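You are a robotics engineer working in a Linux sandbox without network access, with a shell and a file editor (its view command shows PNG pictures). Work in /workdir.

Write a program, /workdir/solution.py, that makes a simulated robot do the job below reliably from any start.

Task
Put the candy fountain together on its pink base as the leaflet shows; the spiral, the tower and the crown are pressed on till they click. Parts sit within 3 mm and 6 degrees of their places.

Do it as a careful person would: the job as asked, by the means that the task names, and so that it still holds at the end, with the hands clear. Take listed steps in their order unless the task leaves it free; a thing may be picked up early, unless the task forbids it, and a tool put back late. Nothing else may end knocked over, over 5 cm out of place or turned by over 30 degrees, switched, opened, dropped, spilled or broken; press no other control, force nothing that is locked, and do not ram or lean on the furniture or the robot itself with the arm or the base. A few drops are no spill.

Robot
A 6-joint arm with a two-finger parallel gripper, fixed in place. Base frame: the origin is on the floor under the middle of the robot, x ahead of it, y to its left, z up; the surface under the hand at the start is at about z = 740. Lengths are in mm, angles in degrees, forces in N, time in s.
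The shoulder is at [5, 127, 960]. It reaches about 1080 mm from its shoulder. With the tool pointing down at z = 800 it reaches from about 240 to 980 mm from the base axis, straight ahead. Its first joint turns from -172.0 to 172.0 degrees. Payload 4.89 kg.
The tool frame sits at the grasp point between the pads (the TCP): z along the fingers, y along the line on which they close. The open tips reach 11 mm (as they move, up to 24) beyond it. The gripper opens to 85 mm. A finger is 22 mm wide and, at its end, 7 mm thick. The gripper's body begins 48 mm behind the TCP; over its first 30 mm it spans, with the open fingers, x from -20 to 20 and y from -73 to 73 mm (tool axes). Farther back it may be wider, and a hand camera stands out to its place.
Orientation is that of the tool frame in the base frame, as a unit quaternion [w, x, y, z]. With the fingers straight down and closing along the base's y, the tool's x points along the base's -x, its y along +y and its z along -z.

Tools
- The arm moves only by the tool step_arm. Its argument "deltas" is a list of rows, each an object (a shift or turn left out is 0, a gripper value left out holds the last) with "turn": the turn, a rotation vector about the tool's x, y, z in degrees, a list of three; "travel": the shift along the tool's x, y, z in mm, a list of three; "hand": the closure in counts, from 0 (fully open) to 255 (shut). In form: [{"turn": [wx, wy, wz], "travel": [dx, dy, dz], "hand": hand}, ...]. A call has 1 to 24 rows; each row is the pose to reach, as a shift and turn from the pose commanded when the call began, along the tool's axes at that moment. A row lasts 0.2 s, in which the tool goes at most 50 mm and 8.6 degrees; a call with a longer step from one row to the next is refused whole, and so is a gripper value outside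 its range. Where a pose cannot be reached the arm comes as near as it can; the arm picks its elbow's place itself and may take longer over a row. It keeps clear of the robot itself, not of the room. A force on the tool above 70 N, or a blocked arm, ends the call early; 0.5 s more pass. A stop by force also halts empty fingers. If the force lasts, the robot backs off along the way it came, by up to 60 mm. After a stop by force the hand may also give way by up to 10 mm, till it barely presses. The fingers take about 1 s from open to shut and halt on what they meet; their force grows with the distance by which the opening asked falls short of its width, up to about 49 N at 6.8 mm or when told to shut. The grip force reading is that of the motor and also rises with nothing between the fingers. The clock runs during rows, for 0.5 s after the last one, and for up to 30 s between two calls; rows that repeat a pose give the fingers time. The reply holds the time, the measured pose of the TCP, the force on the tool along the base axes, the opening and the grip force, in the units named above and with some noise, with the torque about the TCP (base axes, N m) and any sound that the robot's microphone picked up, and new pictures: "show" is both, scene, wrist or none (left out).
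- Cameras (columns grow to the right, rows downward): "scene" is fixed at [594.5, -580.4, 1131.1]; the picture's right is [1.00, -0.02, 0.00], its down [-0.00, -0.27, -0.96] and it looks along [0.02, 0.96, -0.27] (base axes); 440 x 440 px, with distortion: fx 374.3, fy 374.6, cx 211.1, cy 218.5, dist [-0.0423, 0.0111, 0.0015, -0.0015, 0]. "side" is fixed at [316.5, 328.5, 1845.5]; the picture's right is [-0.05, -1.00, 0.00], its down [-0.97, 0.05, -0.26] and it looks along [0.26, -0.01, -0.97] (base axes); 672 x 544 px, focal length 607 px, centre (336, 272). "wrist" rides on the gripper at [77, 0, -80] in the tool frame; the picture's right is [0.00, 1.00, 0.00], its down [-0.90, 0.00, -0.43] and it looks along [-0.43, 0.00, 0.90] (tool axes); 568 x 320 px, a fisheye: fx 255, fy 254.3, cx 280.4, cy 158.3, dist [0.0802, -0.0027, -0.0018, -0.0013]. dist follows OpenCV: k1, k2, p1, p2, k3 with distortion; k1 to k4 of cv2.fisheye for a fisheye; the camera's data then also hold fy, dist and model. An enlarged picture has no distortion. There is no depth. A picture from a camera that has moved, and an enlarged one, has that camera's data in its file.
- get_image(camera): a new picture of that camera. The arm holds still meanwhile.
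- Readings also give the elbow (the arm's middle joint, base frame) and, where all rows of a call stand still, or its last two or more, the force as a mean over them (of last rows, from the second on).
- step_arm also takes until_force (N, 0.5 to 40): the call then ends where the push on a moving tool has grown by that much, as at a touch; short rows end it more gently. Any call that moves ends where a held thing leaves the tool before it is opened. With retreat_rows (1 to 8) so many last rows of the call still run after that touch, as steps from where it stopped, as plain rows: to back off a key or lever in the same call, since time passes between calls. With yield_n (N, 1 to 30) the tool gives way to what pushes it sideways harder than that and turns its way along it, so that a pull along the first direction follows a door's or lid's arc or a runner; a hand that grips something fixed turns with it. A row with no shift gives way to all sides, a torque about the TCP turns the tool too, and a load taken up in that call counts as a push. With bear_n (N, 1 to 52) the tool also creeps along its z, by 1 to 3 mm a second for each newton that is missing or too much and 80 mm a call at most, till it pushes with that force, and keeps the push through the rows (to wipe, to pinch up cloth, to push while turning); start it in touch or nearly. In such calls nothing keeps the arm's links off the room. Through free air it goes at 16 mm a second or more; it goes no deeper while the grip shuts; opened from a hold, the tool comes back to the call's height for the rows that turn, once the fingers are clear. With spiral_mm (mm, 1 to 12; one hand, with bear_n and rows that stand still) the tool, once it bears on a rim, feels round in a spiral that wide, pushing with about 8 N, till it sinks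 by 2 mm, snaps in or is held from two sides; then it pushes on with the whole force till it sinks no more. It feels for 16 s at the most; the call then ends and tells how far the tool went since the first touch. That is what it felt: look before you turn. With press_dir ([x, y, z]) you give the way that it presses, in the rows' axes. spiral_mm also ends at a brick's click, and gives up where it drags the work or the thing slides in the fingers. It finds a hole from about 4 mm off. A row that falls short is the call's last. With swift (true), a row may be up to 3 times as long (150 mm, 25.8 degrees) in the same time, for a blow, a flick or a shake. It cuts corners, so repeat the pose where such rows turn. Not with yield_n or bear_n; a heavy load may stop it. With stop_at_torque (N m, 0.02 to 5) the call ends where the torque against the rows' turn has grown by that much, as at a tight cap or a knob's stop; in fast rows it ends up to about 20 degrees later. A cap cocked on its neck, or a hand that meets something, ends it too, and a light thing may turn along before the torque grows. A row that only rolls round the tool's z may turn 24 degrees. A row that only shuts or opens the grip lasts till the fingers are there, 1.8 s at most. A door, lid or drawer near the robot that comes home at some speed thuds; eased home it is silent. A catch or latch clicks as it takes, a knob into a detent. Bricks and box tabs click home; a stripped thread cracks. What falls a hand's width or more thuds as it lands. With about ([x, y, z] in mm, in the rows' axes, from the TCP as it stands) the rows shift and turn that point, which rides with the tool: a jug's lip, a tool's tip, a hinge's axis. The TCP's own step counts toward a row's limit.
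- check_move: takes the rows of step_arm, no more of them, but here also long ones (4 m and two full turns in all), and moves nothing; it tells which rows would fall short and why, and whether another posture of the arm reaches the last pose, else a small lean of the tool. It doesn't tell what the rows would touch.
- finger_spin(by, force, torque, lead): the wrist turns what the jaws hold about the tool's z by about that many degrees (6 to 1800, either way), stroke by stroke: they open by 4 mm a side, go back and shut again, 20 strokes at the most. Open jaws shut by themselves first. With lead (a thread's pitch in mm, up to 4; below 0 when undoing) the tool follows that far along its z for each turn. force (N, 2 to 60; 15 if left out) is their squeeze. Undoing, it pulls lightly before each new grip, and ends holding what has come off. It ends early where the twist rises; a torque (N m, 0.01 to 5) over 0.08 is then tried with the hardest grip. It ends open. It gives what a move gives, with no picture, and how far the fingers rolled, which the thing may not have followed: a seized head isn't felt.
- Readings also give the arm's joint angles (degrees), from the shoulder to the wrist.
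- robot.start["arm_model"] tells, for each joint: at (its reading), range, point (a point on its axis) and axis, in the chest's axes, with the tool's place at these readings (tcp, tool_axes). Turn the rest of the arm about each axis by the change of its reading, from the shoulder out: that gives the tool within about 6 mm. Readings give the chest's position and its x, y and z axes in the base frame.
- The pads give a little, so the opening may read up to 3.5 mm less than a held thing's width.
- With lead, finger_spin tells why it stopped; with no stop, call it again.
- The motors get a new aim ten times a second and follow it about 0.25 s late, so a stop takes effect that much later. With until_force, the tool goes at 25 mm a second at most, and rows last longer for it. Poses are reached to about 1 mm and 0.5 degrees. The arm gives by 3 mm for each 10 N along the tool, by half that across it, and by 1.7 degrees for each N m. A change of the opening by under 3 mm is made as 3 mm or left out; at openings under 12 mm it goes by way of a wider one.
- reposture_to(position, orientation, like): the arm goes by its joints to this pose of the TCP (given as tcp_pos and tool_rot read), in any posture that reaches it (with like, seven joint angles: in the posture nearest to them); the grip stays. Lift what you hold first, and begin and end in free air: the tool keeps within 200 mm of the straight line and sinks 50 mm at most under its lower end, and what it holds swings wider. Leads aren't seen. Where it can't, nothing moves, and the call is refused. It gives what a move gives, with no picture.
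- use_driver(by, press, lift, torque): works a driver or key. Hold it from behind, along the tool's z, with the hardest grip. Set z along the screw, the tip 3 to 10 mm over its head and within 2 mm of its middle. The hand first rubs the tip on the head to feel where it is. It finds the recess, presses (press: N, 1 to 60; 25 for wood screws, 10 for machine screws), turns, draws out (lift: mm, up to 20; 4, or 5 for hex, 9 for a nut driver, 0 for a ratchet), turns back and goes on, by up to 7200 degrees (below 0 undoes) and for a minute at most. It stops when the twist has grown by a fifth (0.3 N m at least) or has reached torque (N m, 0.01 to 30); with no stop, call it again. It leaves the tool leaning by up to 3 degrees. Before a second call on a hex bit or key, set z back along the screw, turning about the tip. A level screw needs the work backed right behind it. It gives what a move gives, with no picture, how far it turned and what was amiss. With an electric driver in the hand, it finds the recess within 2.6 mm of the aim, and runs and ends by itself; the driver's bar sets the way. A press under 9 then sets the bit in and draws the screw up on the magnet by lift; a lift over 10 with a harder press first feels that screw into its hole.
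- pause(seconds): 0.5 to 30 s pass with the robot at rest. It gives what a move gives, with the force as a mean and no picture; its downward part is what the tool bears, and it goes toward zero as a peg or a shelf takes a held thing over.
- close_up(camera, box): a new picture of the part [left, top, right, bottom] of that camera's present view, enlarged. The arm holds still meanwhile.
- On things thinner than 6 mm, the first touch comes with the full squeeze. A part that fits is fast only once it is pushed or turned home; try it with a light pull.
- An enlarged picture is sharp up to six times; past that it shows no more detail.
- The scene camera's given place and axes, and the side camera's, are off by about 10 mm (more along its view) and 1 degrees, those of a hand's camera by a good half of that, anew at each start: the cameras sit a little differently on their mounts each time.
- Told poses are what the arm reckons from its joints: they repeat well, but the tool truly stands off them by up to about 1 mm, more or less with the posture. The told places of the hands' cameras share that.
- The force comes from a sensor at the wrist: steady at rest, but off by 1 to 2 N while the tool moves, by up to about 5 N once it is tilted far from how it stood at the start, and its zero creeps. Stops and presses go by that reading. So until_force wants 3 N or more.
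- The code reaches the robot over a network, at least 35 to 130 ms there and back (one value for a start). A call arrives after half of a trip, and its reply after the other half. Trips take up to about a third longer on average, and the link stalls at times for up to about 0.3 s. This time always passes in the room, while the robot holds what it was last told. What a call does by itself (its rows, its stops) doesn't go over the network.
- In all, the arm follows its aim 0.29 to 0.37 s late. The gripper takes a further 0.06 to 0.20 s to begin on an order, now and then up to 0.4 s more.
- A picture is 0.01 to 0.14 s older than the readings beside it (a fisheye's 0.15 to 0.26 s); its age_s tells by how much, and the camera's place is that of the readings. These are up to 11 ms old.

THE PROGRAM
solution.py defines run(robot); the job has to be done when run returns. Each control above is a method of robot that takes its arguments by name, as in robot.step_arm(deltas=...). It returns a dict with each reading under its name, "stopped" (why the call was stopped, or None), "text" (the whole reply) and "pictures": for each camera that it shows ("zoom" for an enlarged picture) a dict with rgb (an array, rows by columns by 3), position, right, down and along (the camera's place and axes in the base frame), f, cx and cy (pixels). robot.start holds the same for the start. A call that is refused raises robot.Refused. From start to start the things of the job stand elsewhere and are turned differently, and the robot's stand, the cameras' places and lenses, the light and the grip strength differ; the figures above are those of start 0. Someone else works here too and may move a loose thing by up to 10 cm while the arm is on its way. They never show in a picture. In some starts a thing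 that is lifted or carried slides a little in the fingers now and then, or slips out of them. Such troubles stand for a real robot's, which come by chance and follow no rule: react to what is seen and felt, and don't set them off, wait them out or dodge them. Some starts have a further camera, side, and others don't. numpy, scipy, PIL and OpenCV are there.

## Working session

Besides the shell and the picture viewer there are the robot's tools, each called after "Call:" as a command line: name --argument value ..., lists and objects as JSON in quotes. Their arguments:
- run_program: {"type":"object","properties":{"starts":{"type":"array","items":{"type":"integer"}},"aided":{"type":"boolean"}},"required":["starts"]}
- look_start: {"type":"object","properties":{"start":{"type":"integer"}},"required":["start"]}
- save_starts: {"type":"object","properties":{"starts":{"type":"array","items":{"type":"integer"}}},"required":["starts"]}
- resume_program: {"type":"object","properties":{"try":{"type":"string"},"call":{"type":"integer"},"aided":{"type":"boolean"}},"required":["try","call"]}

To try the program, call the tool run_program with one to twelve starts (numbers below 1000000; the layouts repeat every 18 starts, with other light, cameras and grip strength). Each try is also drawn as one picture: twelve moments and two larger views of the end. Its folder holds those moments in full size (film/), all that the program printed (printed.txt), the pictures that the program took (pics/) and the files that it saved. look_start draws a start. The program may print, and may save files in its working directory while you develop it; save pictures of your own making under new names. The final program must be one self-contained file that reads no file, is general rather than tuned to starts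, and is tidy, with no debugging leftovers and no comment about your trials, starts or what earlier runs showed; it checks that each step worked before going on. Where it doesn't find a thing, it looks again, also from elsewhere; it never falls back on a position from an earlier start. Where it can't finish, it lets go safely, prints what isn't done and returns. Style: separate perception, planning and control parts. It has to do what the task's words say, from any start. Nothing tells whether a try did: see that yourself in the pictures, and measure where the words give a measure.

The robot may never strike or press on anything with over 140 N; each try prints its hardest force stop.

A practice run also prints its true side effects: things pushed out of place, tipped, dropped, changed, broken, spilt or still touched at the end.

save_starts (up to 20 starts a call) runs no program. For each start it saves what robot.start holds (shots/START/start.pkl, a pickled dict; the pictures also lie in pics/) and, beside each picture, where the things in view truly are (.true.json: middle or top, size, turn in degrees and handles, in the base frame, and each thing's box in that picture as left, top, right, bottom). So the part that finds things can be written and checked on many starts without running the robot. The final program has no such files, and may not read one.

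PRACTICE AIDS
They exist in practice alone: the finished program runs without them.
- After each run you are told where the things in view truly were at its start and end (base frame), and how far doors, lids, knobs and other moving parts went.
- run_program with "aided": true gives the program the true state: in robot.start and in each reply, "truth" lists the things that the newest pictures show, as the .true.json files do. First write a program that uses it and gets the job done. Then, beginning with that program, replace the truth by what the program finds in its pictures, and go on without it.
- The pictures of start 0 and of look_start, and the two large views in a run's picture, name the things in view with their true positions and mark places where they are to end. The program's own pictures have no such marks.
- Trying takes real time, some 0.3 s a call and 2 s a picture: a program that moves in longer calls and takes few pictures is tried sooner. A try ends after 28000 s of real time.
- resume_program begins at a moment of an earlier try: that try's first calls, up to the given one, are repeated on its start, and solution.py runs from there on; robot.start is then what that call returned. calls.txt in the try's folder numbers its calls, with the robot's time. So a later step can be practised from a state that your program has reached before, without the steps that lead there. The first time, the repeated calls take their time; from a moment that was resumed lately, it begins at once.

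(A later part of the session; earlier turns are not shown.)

Call:
run_program --starts '[3601,3602,3603,3604,3605,3606,3608,3613,3614,3617]' --aided false

```text
start 3601: the program ran to its end; ended at 543 s after 305 calls; force stops 0; side effects: none; picture: runs/035_start3601/film.png
truly, at the start (base frame, mm): fountain base middle [601.0, 565.0, 787.0], turned 60.0 degrees; fountain basin middle [457.0, 689.0, 758.0], turned -51.0 degrees; spindle seal middle [363.0, 591.0, 744.0], turned -167.0 degrees; large tier middle [750.0, 461.0, 756.0], turned -45.0 degrees; medium tier middle [489.0, 439.0, 754.0], turned 128.0 degrees; small tier middle [702.0, 346.0, 753.0], turned 45.0 degrees; spiral guide middle [638.0, 266.0, 748.0], turned -9.0 degrees; spiral feeder middle [287.0, 748.0, 808.0], turned -46.0 degrees; fountain tower middle [371.0, 520.0, 765.0], turned 170.0 degrees; fountain crown middle [818.0, 181.0, 756.0], turned 63.0 degrees; drying peg middle [287.0, 748.0, 753.0], turned -46.0 degrees
truly, at the end (base frame, mm): fountain base middle [601.0, 565.0, 787.0], turned 60.0 degrees; fountain basin middle [597.0, 567.0, 810.0], turned -66.0 degrees; spindle seal middle [598.0, 568.0, 813.0], turned 163.0 degrees; large tier middle [597.0, 567.0, 841.0], turned -30.0 degrees; medium tier middle [598.0, 566.0, 869.0], turned 125.0 degrees; small tier middle [596.0, 567.0, 894.0], turned 61.0 degrees; spiral guide middle [597.0, 567.0, 924.0], turned 22.0 degrees; spiral feeder middle [598.0, 567.0, 873.0], turned -76.0 degrees; fountain tower middle [597.0, 567.0, 859.0], turned -75.0 degrees; fountain crown middle [597.0, 567.0, 930.0], turned 94.0 degrees; leaflet middle [866.0, 664.0, 873.0], turned -39.0 degrees
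The fountain is put together.

start 3602: the program ran to its end; ended at 625 s after 348 calls; force stops 0; side effects: none; picture: runs/035_start3602/film.png
truly, at the start (base frame, mm): fountain base middle [560.0, 558.0, 787.0], turned -134.0 degrees; fountain basin middle [414.0, 706.0, 758.0], turned -44.0 degrees; spindle seal middle [327.0, 580.0, 744.0], turned -34.0 degrees; large tier middle [892.0, 363.0, 756.0], turned 148.0 degrees; medium tier middle [482.0, 398.0, 754.0], turned 147.0 degrees; small tier middle [658.0, 239.0, 753.0], turned -136.0 degrees; spiral guide middle [752.0, 441.0, 748.0], turned -23.0 degrees; spiral feeder middle [245.0, 740.0, 808.0], turned -38.0 degrees; fountain tower middle [419.0, 902.0, 765.0], turned 144.0 degrees; fountain crown middle [580.0, 319.0, 756.0], turned -93.0 degrees
truly, at the end (base frame, mm): fountain base middle [560.0, 558.0, 787.0], turned -134.0 degrees; fountain basin middle [563.0, 555.0, 810.0], turned -59.0 degrees; spindle seal middle [563.0, 555.0, 813.0], turned -56.0 degrees; large tier middle [564.0, 555.0, 841.0], turned 178.0 degrees; medium tier middle [564.0, 555.0, 869.0], turned 162.0 degrees; small tier middle [563.0, 555.0, 894.0], turned -106.0 degrees; spiral guide middle [563.0, 556.0, 924.0], turned 3.0 degrees; spiral feeder middle [563.0, 555.0, 873.0], turned -69.0 degrees; fountain tower middle [563.0, 555.0, 859.0], turned -164.0 degrees; fountain crown middle [563.0, 555.0, 930.0], turned -78.0 degrees; leaflet middle [702.0, 720.0, 873.0], turned -46.0 degrees
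Seal: it slipped out of the fingers.
Guide: it slipped out of the fingers.
The fountain is put together.

start 3603: the program ran to its end; ended at 644 s after 358 calls; force stops 0; side effects: none; picture: runs/035_start3603/film.png
truly, at the start (base frame, mm): fountain base middle [572.0, 509.0, 787.0], turned -47.0 degrees; fountain basin middle [343.0, 561.0, 758.0], turned -50.0 degrees; spindle seal middle [410.0, 401.0, 744.0], turned 57.0 degrees; large tier middle [703.0, 387.0, 756.0], turned -44.0 degrees; medium tier middle [592.0, 287.0, 754.0], turned -74.0 degrees; small tier middle [781.0, 237.0, 753.0], turned -49.0 degrees; spiral guide middle [648.0, 163.0, 748.0], turned 167.0 degrees; spiral feeder middle [311.0, 752.0, 808.0], turned -44.0 degrees; fountain tower middle [446.0, 788.0, 765.0], turned -154.0 degrees; fountain crown middle [834.0, 316.0, 756.0], turned -27.0 degrees; drying peg middle [311.0, 752.0, 753.0], turned -44.0 degrees
truly, at the end (base frame, mm): fountain base middle [572.0, 509.0, 787.0], turned -47.0 degrees; fountain basin middle [576.0, 512.0, 810.0], turned -65.0 degrees; spindle seal middle [576.0, 513.0, 813.0], turned 55.0 degrees; large tier middle [576.0, 513.0, 841.0], turned -41.0 degrees; medium tier middle [576.0, 512.0, 869.0], turned -59.0 degrees; small tier middle [576.0, 512.0, 894.0], turned -16.0 degrees; spiral guide middle [576.0, 512.0, 924.0], turned -164.0 degrees; spiral feeder middle [575.0, 512.0, 873.0], turned -73.0 degrees; fountain tower middle [576.0, 512.0, 859.0], turned -176.0 degrees; fountain crown middle [576.0, 512.0, 930.0], turned 4.0 degrees; leaflet middle [765.0, 697.0, 873.0], turned -56.0 degrees
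Large tier: it slipped out of the fingers.
The fountain is put together.

start 3604: the program ran to its end; ended at 778 s after 419 calls; force stops 0; side effects: none; picture: runs/035_start3604/film.png
truly, at the start (base frame, mm): fountain base middle [442.0, 395.0, 787.0], turned -165.0 degrees; fountain basin middle [385.0, 605.0, 758.0], turned -45.0 degrees; spindle seal middle [555.0, 676.0, 744.0], turned -149.0 degrees; large tier middle [757.0, 381.0, 756.0], turned -66.0 degrees; medium tier middle [560.0, 267.0, 754.0], turned -140.0 degrees; small tier middle [852.0, 280.0, 753.0], turned 137.0 degrees; spiral guide middle [640.0, 192.0, 748.0], turned -106.0 degrees; spiral feeder middle [222.0, 644.0, 808.0], turned -67.0 degrees; fountain tower middle [278.0, 788.0, 765.0], turned -107.0 degrees; fountain crown middle [621.0, 526.0, 756.0], turned -28.0 degrees
truly, at the end (base frame, mm): fountain base middle [442.0, 395.0, 787.0], turned -165.0 degrees; fountain basin middle [443.0, 391.0, 810.0], turned -60.0 degrees; spindle seal middle [444.0, 391.0, 813.0], turned -154.0 degrees; large tier middle [443.0, 390.0, 841.0], turned -51.0 degrees; medium tier middle [443.0, 391.0, 869.0], turned -125.0 degrees; small tier middle [443.0, 391.0, 894.0], turned 151.0 degrees; spiral guide middle [443.0, 391.0, 924.0], turned -72.0 degrees; spiral feeder middle [443.0, 391.0, 873.0], turned -98.0 degrees; fountain tower middle [443.0, 391.0, 859.0], turned 40.0 degrees; fountain crown middle [443.0, 391.0, 930.0], turned -27.0 degrees
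Tower: it slipped out of the fingers.
Tower: it slipped out of the fingers.
Crown: it slipped out of the fingers.
The fountain is put together.

start 3605: the program ran to its end; ended at 702 s after 377 calls; force stops 0; side effects: none; picture: runs/035_start3605/film.png
truly, at the start (base frame, mm): fountain base middle [585.0, 429.0, 787.0], turned -64.0 degrees; fountain basin middle [458.0, 796.0, 758.0], turned -135.0 degrees; spindle seal middle [403.0, 474.0, 744.0], turned -52.0 degrees; large tier middle [748.0, 343.0, 756.0], turned 145.0 degrees; medium tier middle [654.0, 223.0, 754.0], turned -117.0 degrees; small tier middle [688.0, 593.0, 753.0], turned 50.0 degrees; spiral guide middle [890.0, 256.0, 748.0], turned 124.0 degrees; spiral feeder middle [364.0, 650.0, 808.0], turned -22.0 degrees; fountain tower middle [462.0, 598.0, 765.0], turned 44.0 degrees; fountain crown middle [971.0, 414.0, 756.0], turned 59.0 degrees
truly, at the end (base frame, mm): fountain base middle [585.0, 429.0, 787.0], turned -64.0 degrees; fountain basin middle [589.0, 431.0, 810.0], turned -160.0 degrees; spindle seal middle [589.0, 431.0, 813.0], turned -74.0 degrees; large tier middle [588.0, 431.0, 841.0], turned 159.0 degrees; medium tier middle [589.0, 431.0, 869.0], turned -88.0 degrees; small tier middle [588.0, 431.0, 894.0], turned 50.0 degrees; spiral guide middle [589.0, 431.0, 924.0], turned 139.0 degrees; spiral feeder middle [589.0, 431.0, 873.0], turned -52.0 degrees; fountain tower middle [589.0, 431.0, 859.0], turned -140.0 degrees; fountain crown middle [589.0, 431.0, 930.0], turned 74.0 degrees; drying peg middle [364.0, 650.0, 753.0], turned -22.0 degrees
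Medium tier: it slipped out of the fingers.
The fountain is put together.

start 3606: the program ran to its end; ended at 663 s after 385 calls; force stops 0; side effects: none; picture: runs/035_start3606/film.png
truly, at the start (base frame, mm): fountain base middle [700.0, 407.0, 787.0], turned -135.0 degrees; fountain basin middle [466.0, 454.0, 758.0], turned -165.0 degrees; spindle seal middle [747.0, 502.0, 744.0], turned 8.0 degrees; large tier middle [877.0, 303.0, 756.0], turned -110.0 degrees; medium tier middle [706.0, 180.0, 754.0], turned -31.0 degrees; small tier middle [806.0, 18.0, 753.0], turned 158.0 degrees; spiral guide middle [953.0, 183.0, 748.0], turned 167.0 degrees; spiral feeder middle [390.0, 655.0, 808.0], turned -6.0 degrees; fountain tower middle [641.0, 561.0, 765.0], turned -111.0 degrees; fountain crown middle [576.0, 269.0, 756.0], turned 34.0 degrees
truly, at the end (base frame, mm): fountain base middle [700.0, 407.0, 787.0], turned -135.0 degrees; fountain basin middle [703.0, 404.0, 810.0], turned -173.0 degrees; spindle seal middle [703.0, 405.0, 813.0], turned -21.0 degrees; large tier middle [703.0, 404.0, 841.0], turned -97.0 degrees; medium tier middle [703.0, 404.0, 869.0], turned -16.0 degrees; small tier middle [702.0, 404.0, 894.0], turned -155.0 degrees; spiral guide middle [703.0, 404.0, 924.0], turned -178.0 degrees; spiral feeder middle [703.0, 405.0, 873.0], turned -29.0 degrees; fountain tower middle [703.0, 404.0, 859.0], turned -151.0 degrees; fountain crown middle [703.0, 404.0, 930.0], turned 49.0 degrees; leaflet middle [846.0, 623.0, 873.0], turned -44.0 degrees
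Small tier: it slipped out of the fingers.
Small tier: it slipped out of the fingers.
Small tier: the fingers didn't close on it.
The fountain is put together.

start 3608: the program ran to its end; ended at 1088 s after 541 calls; force stops 0; side effects: none; picture: runs/035_start3608/film.png
truly, at the start (base frame, mm): fountain base middle [592.0, 537.0, 787.0], turned -137.0 degrees; fountain basin middle [458.0, 674.0, 758.0], turned -61.0 degrees; spindle seal middle [646.0, 680.0, 744.0], turned -146.0 degrees; large tier middle [755.0, 476.0, 756.0], turned -42.0 degrees; medium tier middle [668.0, 358.0, 754.0], turned 70.0 degrees; small tier middle [790.0, 235.0, 753.0], turned -147.0 degrees; spiral guide middle [537.0, 327.0, 748.0], turned -121.0 degrees; spiral feeder middle [302.0, 611.0, 808.0], turned -33.0 degrees; fountain tower middle [469.0, 909.0, 765.0], turned 53.0 degrees; fountain crown middle [895.0, 270.0, 756.0], turned 107.0 degrees
truly, at the end (base frame, mm): fountain base middle [592.0, 537.0, 787.0], turned -137.0 degrees; fountain basin middle [594.0, 534.0, 810.0], turned -61.0 degrees; spindle seal middle [595.0, 534.0, 813.0], turned -156.0 degrees; large tier middle [593.0, 534.0, 841.0], turned -43.0 degrees; medium tier middle [593.0, 534.0, 869.0], turned 89.0 degrees; small tier middle [593.0, 534.0, 894.0], turned -118.0 degrees; spiral guide middle [594.0, 534.0, 924.0], turned -105.0 degrees; spiral feeder middle [594.0, 534.0, 873.0], turned -47.0 degrees; fountain tower middle [594.0, 534.0, 859.0], turned -118.0 degrees; fountain crown middle [594.0, 534.0, 930.0], turned 136.0 degrees; leaflet middle [763.0, 783.0, 873.0], turned -41.0 degrees; drying peg middle [302.0, 611.0, 753.0], turned -33.0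 degrees
The fountain is put together.

start 3613: the program ran to its end; ended at 732 s after 404 calls; force stops 0; side effects: none; picture: runs/035_start3613/film.png
truly, at the start (base frame, mm): fountain base middle [397.0, -468.0, 787.0], turned 135.0 degrees; fountain basin middle [578.0, -356.0, 758.0], turned -146.0 degrees; spindle seal middle [471.0, -538.0, 744.0], turned 24.0 degrees; large tier middle [346.0, -630.0, 756.0], turned -132.0 degrees; medium tier middle [195.0, -512.0, 754.0], turned -9.0 degrees; small tier middle [166.0, -723.0, 753.0], turned -69.0 degrees; spiral guide middle [302.0, -340.0, 748.0], turned 68.0 degrees; spiral feeder middle [463.0, -223.0, 808.0], turned -161.0 degrees; fountain tower middle [872.0, -370.0, 765.0], turned -149.0 degrees; fountain crown middle [274.0, -761.0, 756.0], turned -63.0 degrees
truly, at the end (base frame, mm): fountain base middle [397.0, -468.0, 787.0], turned 135.0 degrees; fountain basin middle [394.0, -471.0, 810.0], turned -161.0 degrees; spindle seal middle [394.0, -472.0, 813.0], turned -30.0 degrees; large tier middle [394.0, -472.0, 841.0], turned -118.0 degrees; medium tier middle [394.0, -471.0, 869.0], turned 6.0 degrees; small tier middle [394.0, -471.0, 894.0], turned -39.0 degrees; spiral guide middle [394.0, -471.0, 924.0], turned 67.0 degrees; spiral feeder middle [394.0, -471.0, 873.0], turned 166.0 degrees; fountain tower middle [394.0, -471.0, 859.0], turned 141.0 degrees; fountain crown middle [394.0, -471.0, 930.0], turned -49.0 degrees; drying peg middle [463.0, -223.0, 753.0], turned -161.0 degrees; leaflet middle [647.0, -656.0, 873.0], turned -138.0 degrees
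The fountain is put together.

start 3614: the program ran to its end; ended at 672 s after 363 calls; force stops 0; side effects: none; picture: runs/035_start3614/film.png
truly, at the start (base frame, mm): fountain base middle [791.0, -169.0, 787.0], turned 0.0 degrees; fountain basin middle [1072.0, 217.0, 758.0], turned 169.0 degrees; spindle seal middle [778.0, 0.0, 744.0], turned -173.0 degrees; large tier middle [954.0, -206.0, 756.0], turned -114.0 degrees; medium tier middle [743.0, -418.0, 754.0], turned -21.0 degrees; small tier middle [864.0, -382.0, 753.0], turned -94.0 degrees; spiral guide middle [682.0, -210.0, 748.0], turned -39.0 degrees; spiral feeder middle [831.0, 272.0, 808.0], turned -83.0 degrees; fountain tower middle [867.0, -1.0, 765.0], turned 111.0 degrees; fountain crown middle [964.0, -434.0, 756.0], turned 144.0 degrees
truly, at the end (base frame, mm): fountain base middle [791.0, -169.0, 787.0], turned 0.0 degrees; fountain basin middle [791.0, -165.0, 810.0], turned 153.0 degrees; spindle seal middle [791.0, -165.0, 813.0], turned 172.0 degrees; large tier middle [790.0, -165.0, 841.0], turned 102.0 degrees; medium tier middle [790.0, -165.0, 869.0], turned -7.0 degrees; small tier middle [791.0, -165.0, 894.0], turned -78.0 degrees; spiral guide middle [791.0, -165.0, 924.0], turned -39.0 degrees; spiral feeder middle [791.0, -165.0, 873.0], turned -116.0 degrees; fountain tower middle [791.0, -165.0, 859.0], turned 84.0 degrees; fountain crown middle [791.0, -165.0, 930.0], turned -122.0 degrees
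The fountain is put together.

start 3617: the program ran to its end; ended at 627 s after 355 calls; force stops 0; side effects: none; picture: runs/035_start3617/film.png
truly, at the start (base frame, mm): fountain base middle [630.0, 530.0, 787.0], turned -41.0 degrees; fountain basin middle [522.0, 663.0, 758.0], turned -47.0 degrees; spindle seal middle [733.0, 582.0, 744.0], turned 59.0 degrees; large tier middle [820.0, 447.0, 756.0], turned -24.0 degrees; medium tier middle [668.0, 318.0, 754.0], turned -50.0 degrees; small tier middle [924.0, 341.0, 753.0], turned 7.0 degrees; spiral guide middle [510.0, 431.0, 748.0], turned -10.0 degrees; spiral feeder middle [401.0, 767.0, 808.0], turned -33.0 degrees; fountain tower middle [487.0, 858.0, 765.0], turned -162.0 degrees; fountain crown middle [742.0, 213.0, 756.0], turned 89.0 degrees
truly, at the end (base frame, mm): fountain base middle [630.0, 530.0, 787.0], turned -41.0 degrees; fountain basin middle [632.0, 533.0, 810.0], turned -62.0 degrees; spindle seal middle [633.0, 533.0, 813.0], turned 58.0 degrees; large tier middle [632.0, 533.0, 841.0], turned -9.0 degrees; medium tier middle [632.0, 533.0, 869.0], turned -35.0 degrees; small tier middle [632.0, 533.0, 894.0], turned 22.0 degrees; spiral guide middle [632.0, 533.0, 924.0], turned -10.0 degrees; spiral feeder middle [632.0, 533.0, 873.0], turned -48.0 degrees; fountain tower middle [632.0, 533.0, 859.0], turned -90.0 degrees; fountain crown middle [632.0, 533.0, 930.0], turned 104.0 degrees; leaflet middle [895.0, 721.0, 873.0], turned -38.0 degrees
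Crown: it is no longer where it was.
The fountain is put together.
```

```bash
cd /workdir && cmp solution.py final_035.py && wc -l solution.py && ls && ls -d */ | head -50
```

```text
2027 solution.py
build.py
dev.py
ed.py
final_035.py
lib0.py
mont.py
mount0.npy
mount14.npy
pics
runs
shots
solution.py
src
src_024
src_031
src_034
start0
summ.py
t1.py
t10.py
t11.py
t12.py
t13.py
t14.py
t15.py
t16.py
t17.py
t18.py
t19.py
t2.py
t20.py
t21.py
t22.py
t23.py
t24.py
t25.py
t26.py
t27.py
t28.py
t29.py
t3.py
t30.py
t4.py
t5.py
t6.py
t7.py
t8.py
t9.py
view
x_drop.py
x_hook.py
x_pano.py
x_seal.py
x_track.py
pics/
runs/
shots/
src/
src_024/
src_031/
src_034/
start0/
view/
```

```bash
cd /workdir && ls runs | tail -25; for d in runs/035*; do echo $d; ls $d | head; done | head -40
```

```text
033_start245
033_start246
033_start325
033_start326
033_start327
033_start328
033_start329
034_start326
034_start328
034_start329
034_start330
034_start332
034_start337
034_start338
034_start341
035_start3601
035_start3602
035_start3603
035_start3604
035_start3605
035_start3606
035_start3608
035_start3613
035_start3614
035_start3617
runs/035_start3601
calls.txt
film
film.png
pics
printed.txt
solution.py
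runs/035_start3602
calls.txt
film
film.png
pics
printed.txt
solution.py
runs/035_start3603
calls.txt
film
film.png
pics
printed.txt
solution.py
runs/035_start3604
calls.txt
film
film.png
pics
printed.txt
solution.py
runs/035_start3605
calls.txt
film
film.png
pics
printed.txt
solution.py
runs/035_start3606
calls.txt
film
film.png
pics
```

```bash
cd /workdir && sed -n 1,700p solution.py
```

```text
"""Puts the candy fountain together on its pink base.

The file has five sections: the parts, perception (with the hand camera), planning, control and the
job itself.  Lengths are in mm, forces in N, and angles in degrees where not said otherwise.
"""
import heapq
from collections import namedtuple
from contextlib import suppress
from copy import copy
from functools import cached_property, lru_cache
from itertools import cycle, product

import cv2
import numpy as np
from scipy import ndimage
from scipy.spatial.transform import Rotation

X, Y, UP = np.eye(3)


class Setback(Exception):
    """Something didn't go as planned; the step may be tried again."""


class Slip(Setback):
    """The part in the fingers has left them."""


def unit(v):
    v = np.asarray(v, float)
    return v / np.maximum(np.linalg.norm(v, axis=-1, keepdims=True), 1e-12)


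def turn(axis, degrees):
    """The rotation matrix for a turn about an axis."""
    return Rotation.from_rotvec(unit(axis) * np.radians(degrees)).as_matrix()


def heading(degrees):
    """Level unit vectors at these angles from the x axis."""
    angle = np.radians(np.asarray(degrees, float))
    return np.stack([np.cos(angle), np.sin(angle), np.zeros_like(angle)], axis=-1)


def azimuth(v):
    return float(np.degrees(np.arctan2(v[1], v[0])))


def angle_between(a, b):
    return float(np.degrees(np.arccos(np.clip(unit(a) @ unit(b), -1.0, 1.0))))


def rotation_between(first, second):
    """The rotation vector, in the first's axes, that takes one orientation to another."""
    return Rotation.from_matrix(first.T @ second).as_rotvec(degrees=True)


def swing(a, b):
    """The smallest rotation that takes direction a to direction b."""
    normal = np.cross(a, b)
    return turn(normal if np.linalg.norm(normal) > 1e-9 else Y, angle_between(a, b))


def level_distance(a, b):
    return float(np.hypot(a[0] - b[0], a[1] - b[1]))


def lattice(*ranges):
    """All combinations of the values in some ranges, one a row."""
    return np.stack(np.meshgrid(*ranges, indexing="ij"), axis=-1).reshape(-1, len(ranges)).astype(float)


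def around(reach, step):
    """Evenly spaced values from -reach to reach."""
    count = int(np.ceil(reach / step))
    return step * np.arange(-count, count + 1)


class Frame(namedtuple("Frame", "p R")):
    """A place and the matrix of its axes.  A part's frame is at its foot, with z toward its top."""

    def __matmul__(self, other):
        return Frame(self.points(other.p), self.R @ other.R)

    def points(self, local):
        return local @ self.R.T + self.p

    def local(self, points):
        return (points - self.p) @ self.R

    def at(self, height):
        return self.p + height * self.axis

    def shifted(self, shift):
        return Frame(self.p + shift, self.R)

    def turned(self, rotation, pivot):
        return Frame(pivot + rotation @ (self.p - pivot), rotation @ self.R)

    def spun(self, degrees):
        return Frame(self.p, self.R @ turn(UP, degrees))

    @property
    def inverse(self):
        return Frame(-self.p @ self.R, self.R.T)

    @property
    def axis(self):
        return self.R[:, 2]

    @property
    def tilt(self):
        return angle_between(self.axis, UP)


# ======================================================================================
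# The parts
# ======================================================================================

def convex_outline(corners):
    """The convex hull of some points in a plane, counter-clockwise."""
    return corners[cv2.convexHull(corners.astype(np.float32), returnPoints=False)[:, 0]]


def revolved(outline, spacing, phase):
    """Points and normals on the surface that a (radius, height) outline sweeps round the z axis."""
    points, normals = [], []
    for start, end in zip(outline, np.roll(outline, -1, axis=0)):
        count, along = int(np.ceil(np.linalg.norm(end - start) / spacing)), unit(end - start)
        for radius, height in start + (np.arange(count)[:, None] + phase) / count * (end - start):
            out = heading(37 * len(points) + np.linspace(0, 360, int(6.3 * radius / spacing) + 3, False))
            points.append(radius * out + height * UP)
            normals.append(along[1] * out - along[0] * UP)
    return np.vstack(points), np.vstack(normals)


class Shape:
    """A round part, in its own frame.

    section: its wall as (radius, height) corners, counter-clockwise.
    rings:   the circles (radius, height) that show as edges in a picture.
    flanks:  the stretches of wall whose outline shows as an edge.
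    studs:   what stands out from it, as balls (x, y, z, radius).
    """
    spins = (0,)

    def __init__(self, name, colour, section, rings, flanks=(), studs=()):
        self.name, self.colour = name, colour
        self.section = np.array(section, float)
        self.rings = np.array(rings, float).reshape(-1, 2)
        self.flanks = np.array(flanks, float).reshape(-1, 2, 2)
        self.studs = np.array(studs, float).reshape(-1, 4)
        self.envelope = self.section
        self.radius, self.height = self.section.max(axis=0)

    @property
    def size(self):
        """The radius of a ball round the part's middle that holds it."""
        return float(np.hypot(self.radius, self.height / 2))

    @property
    def balance(self):
        """The height of the part's centre of gravity."""
        (r1, h1), (r2, h2) = self.section.T, np.roll(self.section, -1, axis=0).T
        areas = r1 * h2 - r2 * h1
        return float(areas @ (2 * r1 * h1 + r1 * h2 + r2 * h1 + 2 * r2 * h2) / (4 * areas @ (r1 + r2)))

    @property
    def throat(self):
        """The height at which the part's bore is first at its narrowest."""
        return float(self.section[self.section[:, 0] < self.section[:, 0].min() + 0.3, 1].min())

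    def edges(self, eye):
        """Points on the edges that the part could show to an eye, and the edges' directions."""
        facing = azimuth(eye)
        points, directions = [], []
        for radius, height in self.rings:
            angles = facing + np.linspace(0, 360, int(np.clip(2.2 * radius, 24, 72)), endpoint=False)
            points.append(height * UP + radius * heading(angles))
            directions.append(heading(angles + 90))
        for (r1, h1), (r2, h2) in self.flanks:
            cosine = (r1 + (r2 - r1) / (h2 - h1) * (eye[2] - h1)) / max(np.hypot(*eye[:2]), 1e-6)
            count = int(max(3, abs(h2 - h1) / 2.5))
            for side in (-1, 1) if abs(cosine) < 0.97 else ():
                out = heading(facing + side * np.degrees(np.arccos(cosine)))
                run = (r2 - r1) * out + (h2 - h1) * UP
                points.append(h1 * UP + r1 * out + (np.arange(count)[:, None] + 0.5) / count * run)
                directions.append(np.tile(unit(run), (count, 1)))
        return np.vstack(points), np.vstack(directions)

    def hides(self, points, eye):
        """Which points the part hides from an eye."""
        rays = unit(eye - points)
        height, climb = points[:, 2:], np.where(np.abs(rays[:, 2:]) < 1e-6, 1e-6, rays[:, 2:])
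        a, b, c = ((u * v)[:, :2].sum(axis=1, keepdims=True)
                   for u, v in ((rays, rays), (points, rays), (points, points)))
        (r1, h1), (r2, h2) = self.section.T, np.roll(self.section, -1, axis=0).T
        flat = np.abs(h2 - h1) < 1e-6
        reach = (h1[flat] - height) / climb
        radius = np.sqrt(np.maximum(a * reach ** 2 + 2 * b * reach + c, 0.0))
        hidden = ((reach > 0.8) & ((radius - r1[flat]) * (radius - r2[flat]) < 0)).any(axis=1)
        r1, h1, r2, h2 = r1[~flat], h1[~flat], r2[~flat], h2[~flat]
        slope = (r2 - r1) / (h2 - h1)
        wall, growth = r1 + slope * (height - h1), slope * climb
        a, b, c = a - growth ** 2, b - wall * growth, c - wall ** 2
        a = np.where(np.abs(a) < 1e-9, 1e-9, a)
        square = b * b - a * c
        for sign in (-1.0, 1.0):
            reach = (-b + sign * np.sqrt(np.maximum(square, 0.0))) / a
            met = height + reach * climb
            hidden |= ((square > 1e-4) & (reach > 0.8) & ((met - h1) * (met - h2) < 0)).any(axis=1)
        return hidden

    @cached_property
    def skin(self):
        """Points spread over the part's surface, and the normals there."""
        return revolved(self.section, self.size / 6, 0.5)

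    @cached_property
    def bulk(self):
        """Points on the part's convex hull."""
        return revolved(convex_outline(self.envelope), 16.0, 0.0)[0]

    @cached_property
    def rests(self):
        """The ways in which the part can rest on a top, as poses with its middle over the origin."""
        corners = convex_outline(np.vstack([self.envelope, self.envelope * [-1, 1]]))
        tilts = []
        for start, end in zip(corners, np.roll(corners, -1, axis=0)):
            along, length = unit(end - start), np.linalg.norm(end - start)
            if along[1] >= 0 and length > 6 and -3 < ([0, self.balance] - start) @ along < length + 3:
                tilts.append(abs(azimuth(along)))
        return [self.tipped(tilt) for tilt in sorted(tilts)]

    def tipped(self, tilt):
        """The pose in which the part touches a top when tilted toward x, with its middle over the origin."""
        rotation = turn(Y, tilt)
        lift = (self.envelope @ [rotation[0, 2], -rotation[2, 2]]).max()
        return Frame(lift * UP - rotation[0, 2] * self.height / 2 * X, rotation)

    def distance(self, points):
        """How far points are from the part; below 0 inside it."""
        flat = np.column_stack([np.hypot(points[:, 0], points[:, 1]), points[:, 2]])[:, None] - self.envelope
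        runs = np.roll(self.envelope, -1, axis=0) - self.envelope
        shares = np.clip((flat * runs).sum(axis=2) / (runs ** 2).sum(axis=1), 0.0, 1.0)
        gap = np.linalg.norm(flat - shares[..., None] * runs, axis=2).min(axis=1)
        spanned = (flat[..., 1] > 0) != (flat[..., 1] > runs[:, 1])
        crossed = spanned & ((flat[..., 1] * runs[:, 0] - flat[..., 0] * runs[:, 1]) * runs[:, 1] > 0)
        to_studs = np.linalg.norm(points[:, None] - self.studs[:, :3], axis=2) - self.studs[:, 3]
        return np.column_stack([np.where(crossed.sum(axis=1) % 2 == 1, -gap, gap), to_studs]).min(axis=1)


class Auger(Shape):
    """A round core with a right-handed flight that starts on its x axis."""
    spins = tuple(range(0, 360, 30))

    def __init__(self, name, colour, section, rings, flanks, radius, pitch, turns, start):
        super().__init__(name, colour, section, rings, flanks)
        self.radius, self.pitch, self.turns, self.start = radius, pitch, turns, start
        top = start + pitch * turns + 1.0
        self.envelope = np.vstack([[(0, 0), (radius, 0), (radius, top)], self.section[self.section[:, 1] > top]])

    def edges(self, eye):
        points, directions = super().edges(eye)
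        angles = np.arange(6, 360 * self.turns, 12)
        rim = self.radius * heading(angles) + (self.start + self.pitch * angles / 360)[:, None] * UP
        run = unit(self.radius * heading(angles + 90) + self.pitch / (2 * np.pi) * UP)
        return np.vstack([points, rim]), np.vstack([directions, run])

    def hides(self, points, eye):
        path = points[:, None] + np.arange(1.0, 100.0, 1.5)[:, None] * unit(eye - points)[:, None]
        angle = np.unwrap(np.arctan2(path[..., 1], path[..., 0]), axis=1) / (2 * np.pi)
        rise = (path[..., 2] - self.start) / self.pitch
        within = (np.hypot(path[..., 0], path[..., 1]) < self.radius - 0.2) & (rise > 0) & (rise < self.turns)
        crossed = np.diff(np.floor(rise - angle), axis=1) != 0
        return super().hides(points, eye) | (crossed & within[:, 1:]).any(axis=1)


def tier_shape(name, radius, bore, height):
    """A dome under a short collar."""
    neck, shoulder = bore + 3.12, height - 10.4
    sweep = np.radians([0, 15, 30, 45, 60, 75, 90])
    dome = np.column_stack([neck + (radius - neck) * np.cos(sweep) ** 1.25, 0.3 + (shoulder - 0.3) * np.sin(sweep)])
    sleeve = [(neck, height), (bore, height), (bore + 0.15, height - 11.15)]
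    underside = [(bore + 2, height - 14), (neck, height - 14), (neck, height - 12), *dome[-3::-1] - [1.5, 0]]
    return Shape(name, "metal", [*dome, *sleeve, *underside], [dome[0], dome[-1], *sleeve])


KNOB_REACH, KNOB_HEIGHT = 71.0, 21.0    # the base has a knob on its side
KNOB = [(KNOB_REACH, y, KNOB_HEIGHT + z, 6.5) for y, z in [(0, 0), *6.5 * heading(range(0, 360, 30))[:, :2]]]
PIN_CIRCLE = 28.0                       # the basin has three pins on its floor
PINS = [(*PIN_CIRCLE * heading(angle)[:2], height, 3.0) for angle in (0, 120, 240) for height in range(4, 15, 2)]

BASE = Shape("base", "pale",
             [(0, 0), (60, 0), (66, 8), (67, 20), (65.5, 32), (61, 51.5), (56.8, 53), (56.8, 57.2), (52.6, 57.2),
              (50.4, 54), (50.4, 52.5), (4, 52.5), (4, 92), (2.6, 95), (0, 95)],
             [(56.8, 57.2), (52.6, 57.2), (2.6, 95)], [[(4, 53), (4, 92)]], KNOB)
BASIN = Shape("basin", "metal",
              [(4.7, 0), (50, 0), (50, 4), (66, 10), (76, 18), (79.4, 24), (79.4, 36.1), (76.7, 36.1), (76.7, 24),
               (74, 20), (65, 12), (50, 7), (45, 3), (10.4, 3), (10.4, 16.1), (4.75, 16.1)],
              [(79.4, 36.1), (76.7, 36.1), (4.75, 16.1)], studs=PINS)
SEAL = Shape("seal", "red",
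             [(5.5, 0), (10, 0), (10, 9), (5.5, 9), (4.5, 7.8), (4.5, 1.2)],
             [(10, 9), (10, 0), (4.5, 7.8)], [[(10, 0), (10, 9)]])
SPIRAL = Auger("spiral", "pale",
               [(0, 0), (7.5, 0), (7.5, 18), (4.5, 22), (4.5, 89), (3.5, 93), (3.5, 108.5), (2, 111.5), (0, 111.5)],
               [(7.5, 0), (2, 111.5)], [[(7.5, 0), (7.5, 18)], [(4.5, 22), (4.5, 89)], [(3.5, 93), (3.5, 108.5)]],
               radius=12.0, pitch=19.6, turns=4.5, start=1.5)
TOWER = Shape("tower", "pale",
              [(15.4, 0), (24, 0), (25, 1.4), (25, 50.2), (22, 52.5), (22, 75.9), (19, 77.5), (19, 99.8), (16, 101.5),
               (16, 126.9), (15.2, 127.8), (13.4, 127.8), (13.4, 3)],
              [(15.4, 0), (25, 1.4), (25, 50.2), (22, 75.9), (19, 99.8), (16, 126.9), (13.4, 127.8)],
              [[(25, 2), (25, 50)], [(22, 53), (22, 75)], [(19, 78), (19, 99)], [(16, 102), (16, 126)]])
LARGE = tier_shape("large tier", 59.1, 22.38, 32.2)
MEDIUM = tier_shape("medium tier", 48.25, 19.42, 29.0)
SMALL = tier_shape("small tier", 37.3, 16.46, 26.0)
GUIDE = Shape("guide", "black",
              [(4, 0), (11, 0), (13, 2), (13, 7), (16, 7), (16, 16), (4, 16)],
              [(16, 16), (16, 7), (4, 16), (9.9, 16)], [[(16, 7), (16, 16)]])
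CROWN = Shape("crown", "metal",
              [(17.5, 0), (19.5, 0), (19.5, 20), (27, 30), (27, 31.3), (25.6, 31.3), (18, 20.9), (10.9, 20.9),
               (10.9, 19), (16.5, 19), (16.5, 2)],
              [(27, 31.3), (25.6, 31.3), (10.9, 20.9), (18, 20.9), (19.5, 0), (19.5, 20)], [[(19.5, 1), (19.5, 19)]])
PEG = Shape("drying peg", None, [(0, 0), (43, 0), (43, 12), (4, 12), (4, 26), (0, 26)], ())
PEG_TOP = 12.0
SEAL.rests = SEAL.rests[:2]     # it is the same either way up
< truncated lines 327-415 >
... > 3) & (uv < np.array(self.rgb.shape[1::-1]) - 4)).all(axis=-1)
        return inside & (unit(points - self.eye) @ self.R[:, 2] > 0.5)

    def shows(self, points):
        """Which points fall in the picture and are not behind the robot's own hand."""
        seen = self.frames(points)
        seen[seen] = ~behind_hand(self.tool.local(points[seen]), self.tool.local(self.eye), self.opening)
        return seen

    def read(self, layer, points):
        """A layer of the picture at points in space."""
        uv = self.project(points).astype(np.float32)
        grid = uv.reshape(-1, uv.shape[-2], 2)
        found = [cv2.remap(layer, grid[k:k + 30000], None, cv2.INTER_LINEAR) for k in range(0, len(grid), 30000)]
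        return np.concatenate(found).reshape(uv.shape[:-1] + layer.shape[2:])

    def edge_field(self, blur):
        """The picture's edges as vectors at twice their normals' angles, smeared by so many pixels."""
        blur = max(round(blur * 2) / 2, 0.5)
        if blur not in self.fields:
            level = cv2.GaussianBlur(self.rgb.mean(axis=2), (0, 0), 2.0)[..., None] + 25.0
            smooth = cv2.GaussianBlur(self.rgb, (0, 0), 0.7)
            du, dv = (cv2.Sobel(smooth, cv2.CV_32F, *order) / (3 * level) for order in ((1, 0), (0, 1)))
            uu, vv, uv = (du * du).sum(axis=2), (dv * dv).sum(axis=2), (du * dv).sum(axis=2)
            field = np.dstack([uu - vv, 2 * uv]) / (uu + vv + 4 * EDGE_CONTRAST ** 2)[..., None]
            self.fields[blur] = cv2.GaussianBlur(field, (0, 0), blur)
        return self.fields[blur]


def pixels(rays, lens):
    """Where rays, given in a camera's axes, meet its picture."""
    side, depth = rays[..., :2], rays[..., 2:]
    if lens.get("model") == "fisheye":
        off_axis = np.maximum(np.linalg.norm(side, axis=-1, keepdims=True), 1e-9)
        angle = np.minimum(np.arctan2(off_axis, depth), 1.5)
        flat = side / off_axis * angle * np.polyval([*lens["dist"][3::-1], 1.0], angle ** 2)
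    else:
        flat = side / np.maximum(depth, 1.0)
    return flat * [lens["f"], lens.get("fy", lens["f"])] + [lens["cx"], lens["cy"]]


def behind_hand(points, eye, opening):
    """Which points, in the tool's frame, the fingers and their links hide from the eye."""
    hidden = np.zeros(len(points), bool)
    rays = points - eye
    rays[np.abs(rays) < 1e-9] = 1e-9
    for low, high in finger_boxes(opening):
        first, second = (low - 1.0 - eye) / rays, (high + 1.0 - eye) / rays
        enter, leave = np.minimum(first, second).max(axis=1), np.maximum(first, second).min(axis=1)
        hidden |= (enter < leave) & (enter < 1.0) & (leave > 0.0)
    return hidden


def unhidden(view, points, parts):
    """Which points a view shows, past the hand and the parts (a shape's pose by shape)."""
    seen = view.shows(points)
    for shape, pose in parts.items():
        if seen.any():
            seen[seen] = ~shape.hides(pose.local(points[seen]), pose.local(view.eye))
    return seen


def visible_edges(view, group, others):
    """The edge points of a group of parts that a view can show, with the directions along and across them."""
    found = []
    for shape, pose in group.items():
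        local, runs = shape.edges(pose.local(view.eye))
        mirroring = (shape.colour == "metal") & (pose.points(local)[:, 2] < TABLE_HEIGHT + 6)
        found.append((pose.points(local[~mirroring]), runs[~mirroring] @ pose.R.T))
    points, directions = map(np.vstack, zip(*found))
    normals = np.cross(directions, unit(points - view.eye))
    keep = unhidden(view, points, {**others, **group}) & (np.linalg.norm(normals, axis=1) > 0.15)
    return points[keep], directions[keep], unit(normals[keep])


def shift_scores(view, group, others, shifts, step):
    """How well a group's edges fall on the picture's, for each of some shifts that lie a step apart."""
    points, directions, _ = visible_edges(view, group, others)
    if len(points) < 12:
        return np.zeros(len(shifts))
    points, directions = points[::len(points) // 100 + 1], directions[::len(points) // 100 + 1]
    du, dv = unit(view.project(points + 0.1 * directions) - view.project(points)).T
    field = view.read(view.edge_field(0.5 * step / view.grain(points.mean(axis=0))), points + shifts[:, None])
    return (field[..., 0] * (dv * dv - du * du) - field[..., 1] * 2 * du * dv).mean(axis=1)


def edge_offsets(view, points, directions, normals, reach):
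    """How far across each expected edge the nearest real one lies, and how sure that is (0 to 1)."""
    grain = view.grain(points.mean(axis=0))
    reach = max(reach, 1.5 * grain)
    step = max(0.8 * grain, reach / 16.0)
    offsets = around(reach + 3 * step, step)
    line = points[:, None] + offsets[:, None] * normals[:, None]
    tone = sum(view.read(view.rgb, line + side * grain * directions[:, None]) for side in (-1.5, 0, 1.5)) / 3
    slope = np.linalg.norm(tone[:, 3:] + tone[:, 2:-1] - tone[:, 1:-2] - tone[:, :-3], axis=2) / 2
    before, here, after = slope[:, :-2], slope[:, 1:-1], slope[:, 2:]
    between = np.clip((after - before) / np.maximum(2 * here - before - after, 1e-6), -1, 1)
    places = offsets[2:-3] + 0.5 * step * (1 + between)
    contrast = here / (tone[:, 2:-3].mean(axis=2) + 25.0)
    sure = np.where((here >= before) & (here > after), contrast ** 2 / (contrast ** 2 + EDGE_CONTRAST ** 2), 0.0)
    best = (sure * np.exp(-2.0 * (places / reach) ** 2)).argmax(axis=1)
    rows = np.arange(len(points))
    return places[rows, best], sure[rows, best]


def edge_terms(view, group, others, reach):
    """The visible edge points, their normals, the offsets to the real edges and the weights of these."""
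    points, directions, normals = visible_edges(view, group, others)
    if not len(points):
        return points, normals, np.zeros(0), np.zeros(0)
    offsets, sure = edge_offsets(view, points, directions, normals, reach)
    scale = 0.5 * max(reach, 1.5 * view.grain(points.mean(axis=0)))
    return points, normals, offsets, sure / (1.0 + (offsets / scale) ** 4)


def refine(views, group, others, slack, start=2.0, axes=np.eye(3)):
    """Moves a group of parts as one till its edges lie on those in the views.

    slack: how far it is thought to be off along the three axes and round them.
    Gives the moved group, the share of its visible edges that were found, and how many were visible.
    """
    shape, pose = next(iter(group.items()))
    pivot = pose.at(shape.height / 2)
    stiffness = 1.0 / np.r_[slack[:3], np.radians(slack[3:])] ** 2
    total, weights = np.zeros(6), np.zeros(0)
    for reach in np.r_[np.geomspace(start, 0.7, 6), 0.7]:
        terms = zip(*(edge_terms(view, group, others, reach) for view in views))
        points, normals, offsets, weights = map(np.concatenate, terms)
        if len(points) < 12:
            return group, 0.0, len(points)
        rows = np.hstack([normals @ axes, np.cross(points - pivot, normals) @ axes])
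        weighted = rows.T * weights / (0.5 * reach) ** 2
        change = np.linalg.solve(weighted @ rows + np.diag(stiffness), weighted @ offsets - stiffness * total)
        rotation, shift = Rotation.from_rotvec(axes @ change[3:]).as_matrix(), axes @ change[:3]
        group = {shape: pose.turned(rotation, pivot).shifted(shift) for shape, pose in group.items()}
        total, pivot = total + change, pivot + shift
    return group, float(weights.mean()), len(weights)


def best_shift(view, group, others, shifts, step):
    """The shift that lays a group's edges best on a view's, after its score."""
    scores = shift_scores(view, group, others, shifts, step)
    return scores.max(), shifts[scores.argmax()]


def sight_shifts(view, point, across, along, step):
    """A grid of shifts that reaches so far across and along the line of sight to a point."""
    return lattice(around(across, step), around(across, step), around(along, 4 * step)) @ swing(UP, point - view.eye).T


def best_fit(view, shape, guesses, shifts, step, others, slack, axes=np.eye(3)):
    """The pose that fits a view best among some guesses, each shifted in all the given ways."""
    ranked = [(*best_shift(view, {shape: guess}, others, shifts, step), guess) for guess in guesses]
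    fits = []
    for _, shift, guess in sorted(ranked, key=lambda entry: -entry[0])[:3]:
        group, match, count = refine([view], {shape: guess.shifted(shift)}, others, slack, 1.5 * step + 0.5, axes)
        fits.append(Fit(group[shape], match, count))
    return max(fits, key=lambda fit: fit.match)


def calibrate(views, shape, pose):
    """Finds the camera's mount, and the place of an upright part, from views of it from several sides."""
    mount, first = np.zeros(6), pose.p
    doubt = np.r_[np.radians([1.0] * 3), [8.0] * 3, 20.0, 20.0, 1.5]
    for search in (16.0, 3.0, 2.0):
        normal = np.diag(doubt ** -2.0)
        pull = -np.r_[mount, pose.p - [*first[:2], TABLE_HEIGHT]] / doubt ** 2
        misses = []
        for view in views:
            view.remount(mount)
            shifts = sight_shifts(view, pose.p, search, search, 1.0)
            fit = best_fit(view, shape, [pose], shifts, 1.0, {}, np.array([5, 5, 5, 1.0, 1.0, 0.01]))
            if fit.match > 0.55:
                points, normals, offsets, weights = edge_terms(view, {shape: fit.pose}, {}, 0.7)
                offsets = offsets + ((points - pose.points(fit.pose.local(points))) * normals).sum(axis=1)
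                rows = np.hstack([-np.cross(points - view.eye, normals) @ view.R, -normals @ view.R, normals])
                weighted = rows.T * weights * 60.0 / weights.sum()
                normal, pull = normal + weighted @ rows, pull + weighted @ offsets
                misses.append(np.sqrt(np.average(offsets ** 2, weights=weights)))
        change = np.linalg.solve(normal, pull)
        mount, pose = mount + change[:6], pose.shifted(change[6:])
    return mount, pose, misses


def knob_spin(views, pose):
    """The turn of the base that puts its white knob where some views show it."""
    angles = np.arange(0, 360, 3)
    points = pose.points(KNOB_REACH * heading(angles) + (KNOB_HEIGHT + 5) * UP)
    seen = np.array([unhidden(view, points, {BASE: pose}) for view in views])
    whiteness = np.array([view.read(view.rgb.min(axis=2), points[None])[0] for view in views])
    strength = (whiteness * seen).sum(axis=0) / (seen.sum(axis=0) + 0.5)
    return float(angles[ndimage.gaussian_filter1d(strength, 2.0, mode="wrap").argmax()])


def pin_spin(view, pose):
    """The turn of the basin that puts its pins where a view shows them."""
    angles = np.arange(0, 360, 2)
    points = pose.points(PIN_CIRCLE * heading(angles)[:, None] + np.arange(6, 17, 2)[:, None] * UP)
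    grey = view.rgb.mean(axis=2)
    blur = 1.0 / view.grain(pose.p)
    detail = np.abs(cv2.GaussianBlur(grey, (0, 0), 0.6 * blur) - cv2.GaussianBlur(grey, (0, 0), 2.0 * blur))
    shown = view.shows(points.reshape(-1, 3)).reshape(points.shape[:2])
    strength = (np.sqrt(view.read(detail, points)) * shown).sum(axis=1).reshape(3, -1).sum(axis=0)
    strength /= np.maximum(shown.sum(axis=1).reshape(3, -1).sum(axis=0), 1)
    return float(angles[ndimage.gaussian_filter1d(strength, 2.0, mode="wrap").argmax()])


# ======================================================================================
# Perception: the table and what stands on it
# ======================================================================================

PLAIN = 0.8     # the share of a part's edges that shows where there is no doubt about it
SURE = 0.58     # the share that must show for it to count as found
LIKELY = 0.42   # the same where more speaks for it than its edges
SAFETY = 8.0    # how much obstacles are grown for the map's errors
NO_SHIFT = np.zeros((1, 3))


def tints(rgb):
    """Colour apart from brightness: the logarithms of red and of blue over green."""
    levels = np.log(rgb + 8.0)
    return levels[..., [0, 2]] - levels[..., 1:2]


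class Palette:
    """Tells the colours of the things from that of the wooden table, in the light that there is."""

    def __init__(self, views):
        rgb = np.vstack([view.rgb[::3, ::3].reshape(-1, 3) for view in views])
        rgb = rgb[(rgb.min(axis=1) > 25) & (rgb.max(axis=1) < 245)]
        tint = tints(rgb)
        warmth = tint @ [1.0, -1.0]
        warm = warmth > np.percentile(warmth, [10, 92]).mean()
        self.wood, self.grey = np.median(tint[warm], axis=0), np.median(tint[~warm], axis=0)
        self.level = float(np.median(rgb[warm]))

    def masks(self, view):
        """For each colour, where a view has it."""
        tint, span = tints(view.rgb) - self.wood, self.grey - self.wood
        greyness = tint @ span / (span @ span)
        redness = tint @ [span[1], -span[0]] / (span @ span)
        wood = (greyness < 0.5) & (redness < 0.35)
        brightness = view.rgb.mean(axis=2)
        level = np.median(brightness[wood]) if wood.mean() > 0.1 else self.level
        masks = {"wood": wood, "any": ~wood, "red": (redness > 0.5) & (greyness < 0),
                 "pale": ~wood & (brightness > 0.7 * level), "metal": ~wood & (brightness > 0.5 * level),
                 "black": (greyness > 0.3) & (brightness < level)}
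        return {colour: mask.astype(np.float32) for colour, mask in masks.items()}


class Block(namedtuple("Block", "normals offsets")):
    """A convex obstacle: what lies behind all of its faces."""

    def distance(self, points):
        return (points @ self.normals.T - self.offsets).max(axis=1)

    def hides(self, points, eyes):
        """Which points the block holds, or hides from the eyes that go with them."""
        return np.any([self.distance(points + share * (eyes - points)) < 0 for share in np.arange(0, 1, 0.04)], axis=0)

    def cut_back(self, points):
        """The block with a face moved in, as little as it takes to leave some points outside."""
        if self.distance(points).min() > 0:
            return self
        depths = self.offsets - (points @ self.normals.T).min(axis=0)
        return Block(self.normals, self.offsets - np.where(depths == depths.min(), depths, 0.0))


def block_round(middle, reach):
    normals = np.vstack([np.eye(3), -np.eye(3)])
    return Block(normals, normals @ middle + reach)


def sides_of(cells, tolerance):
    """The sides of the convex outline of some points: their middles, outward normals and lengths."""
    hull = cv2.convexHull(cells[:, :2].astype(np.float32))
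    rough = cv2.approxPolyDP(hull, tolerance, True)
    corners = (rough if len(rough) > 2 else cv2.boxPoints(cv2.minAreaRect(hull))).reshape(-1, 2).astype(float)
    corners = np.column_stack([corners, np.full(len(corners), cells[0, 2])])
    runs = np.roll(corners, -1, axis=0) - corners
    middles, normals = corners + runs / 2, unit(np.cross(runs, UP))
    normals *= np.sign(((middles - corners.mean(axis=0)) * normals).sum(axis=1, keepdims=True))
    return middles, normals, np.linalg.norm(runs, axis=1)


class TableMap:
```

```bash
cd /workdir && for d in runs/035*; do echo "== $d: $(wc -l < $d/calls.txt) calls, clicks: $(grep -ci click $d/calls.txt)"; cat $d/printed.txt | head -20; done; head -5 runs/035_start3608/calls.txt
```

```text
== runs/035_start3601: 305 calls, clicks: 0
The fountain is put together.
== runs/035_start3602: 348 calls, clicks: 0
Seal: it slipped out of the fingers.
Guide: it slipped out of the fingers.
The fountain is put together.
== runs/035_start3603: 358 calls, clicks: 0
Large tier: it slipped out of the fingers.
The fountain is put together.
== runs/035_start3604: 419 calls, clicks: 0
Tower: it slipped out of the fingers.
Tower: it slipped out of the fingers.
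Crown: it slipped out of the fingers.
The fountain is put together.
== runs/035_start3605: 377 calls, clicks: 0
Medium tier: it slipped out of the fingers.
The fountain is put together.
== runs/035_start3606: 385 calls, clicks: 0
Small tier: it slipped out of the fingers.
Small tier: it slipped out of the fingers.
Small tier: the fingers didn't close on it.
The fountain is put together.
== runs/035_start3608: 541 calls, clicks: 0
The fountain is put together.
== runs/035_start3613: 404 calls, clicks: 0
The fountain is put together.
== runs/035_start3614: 363 calls, clicks: 0
The fountain is put together.
== runs/035_start3617: 355 calls, clicks: 0
Crown: it is no longer where it was.
The fountain is put together.
1 0.1 s get_image
2 3.0 s step_arm
3 3.0 s get_image
4 6.8 s step_arm
5 6.8 s get_image
```

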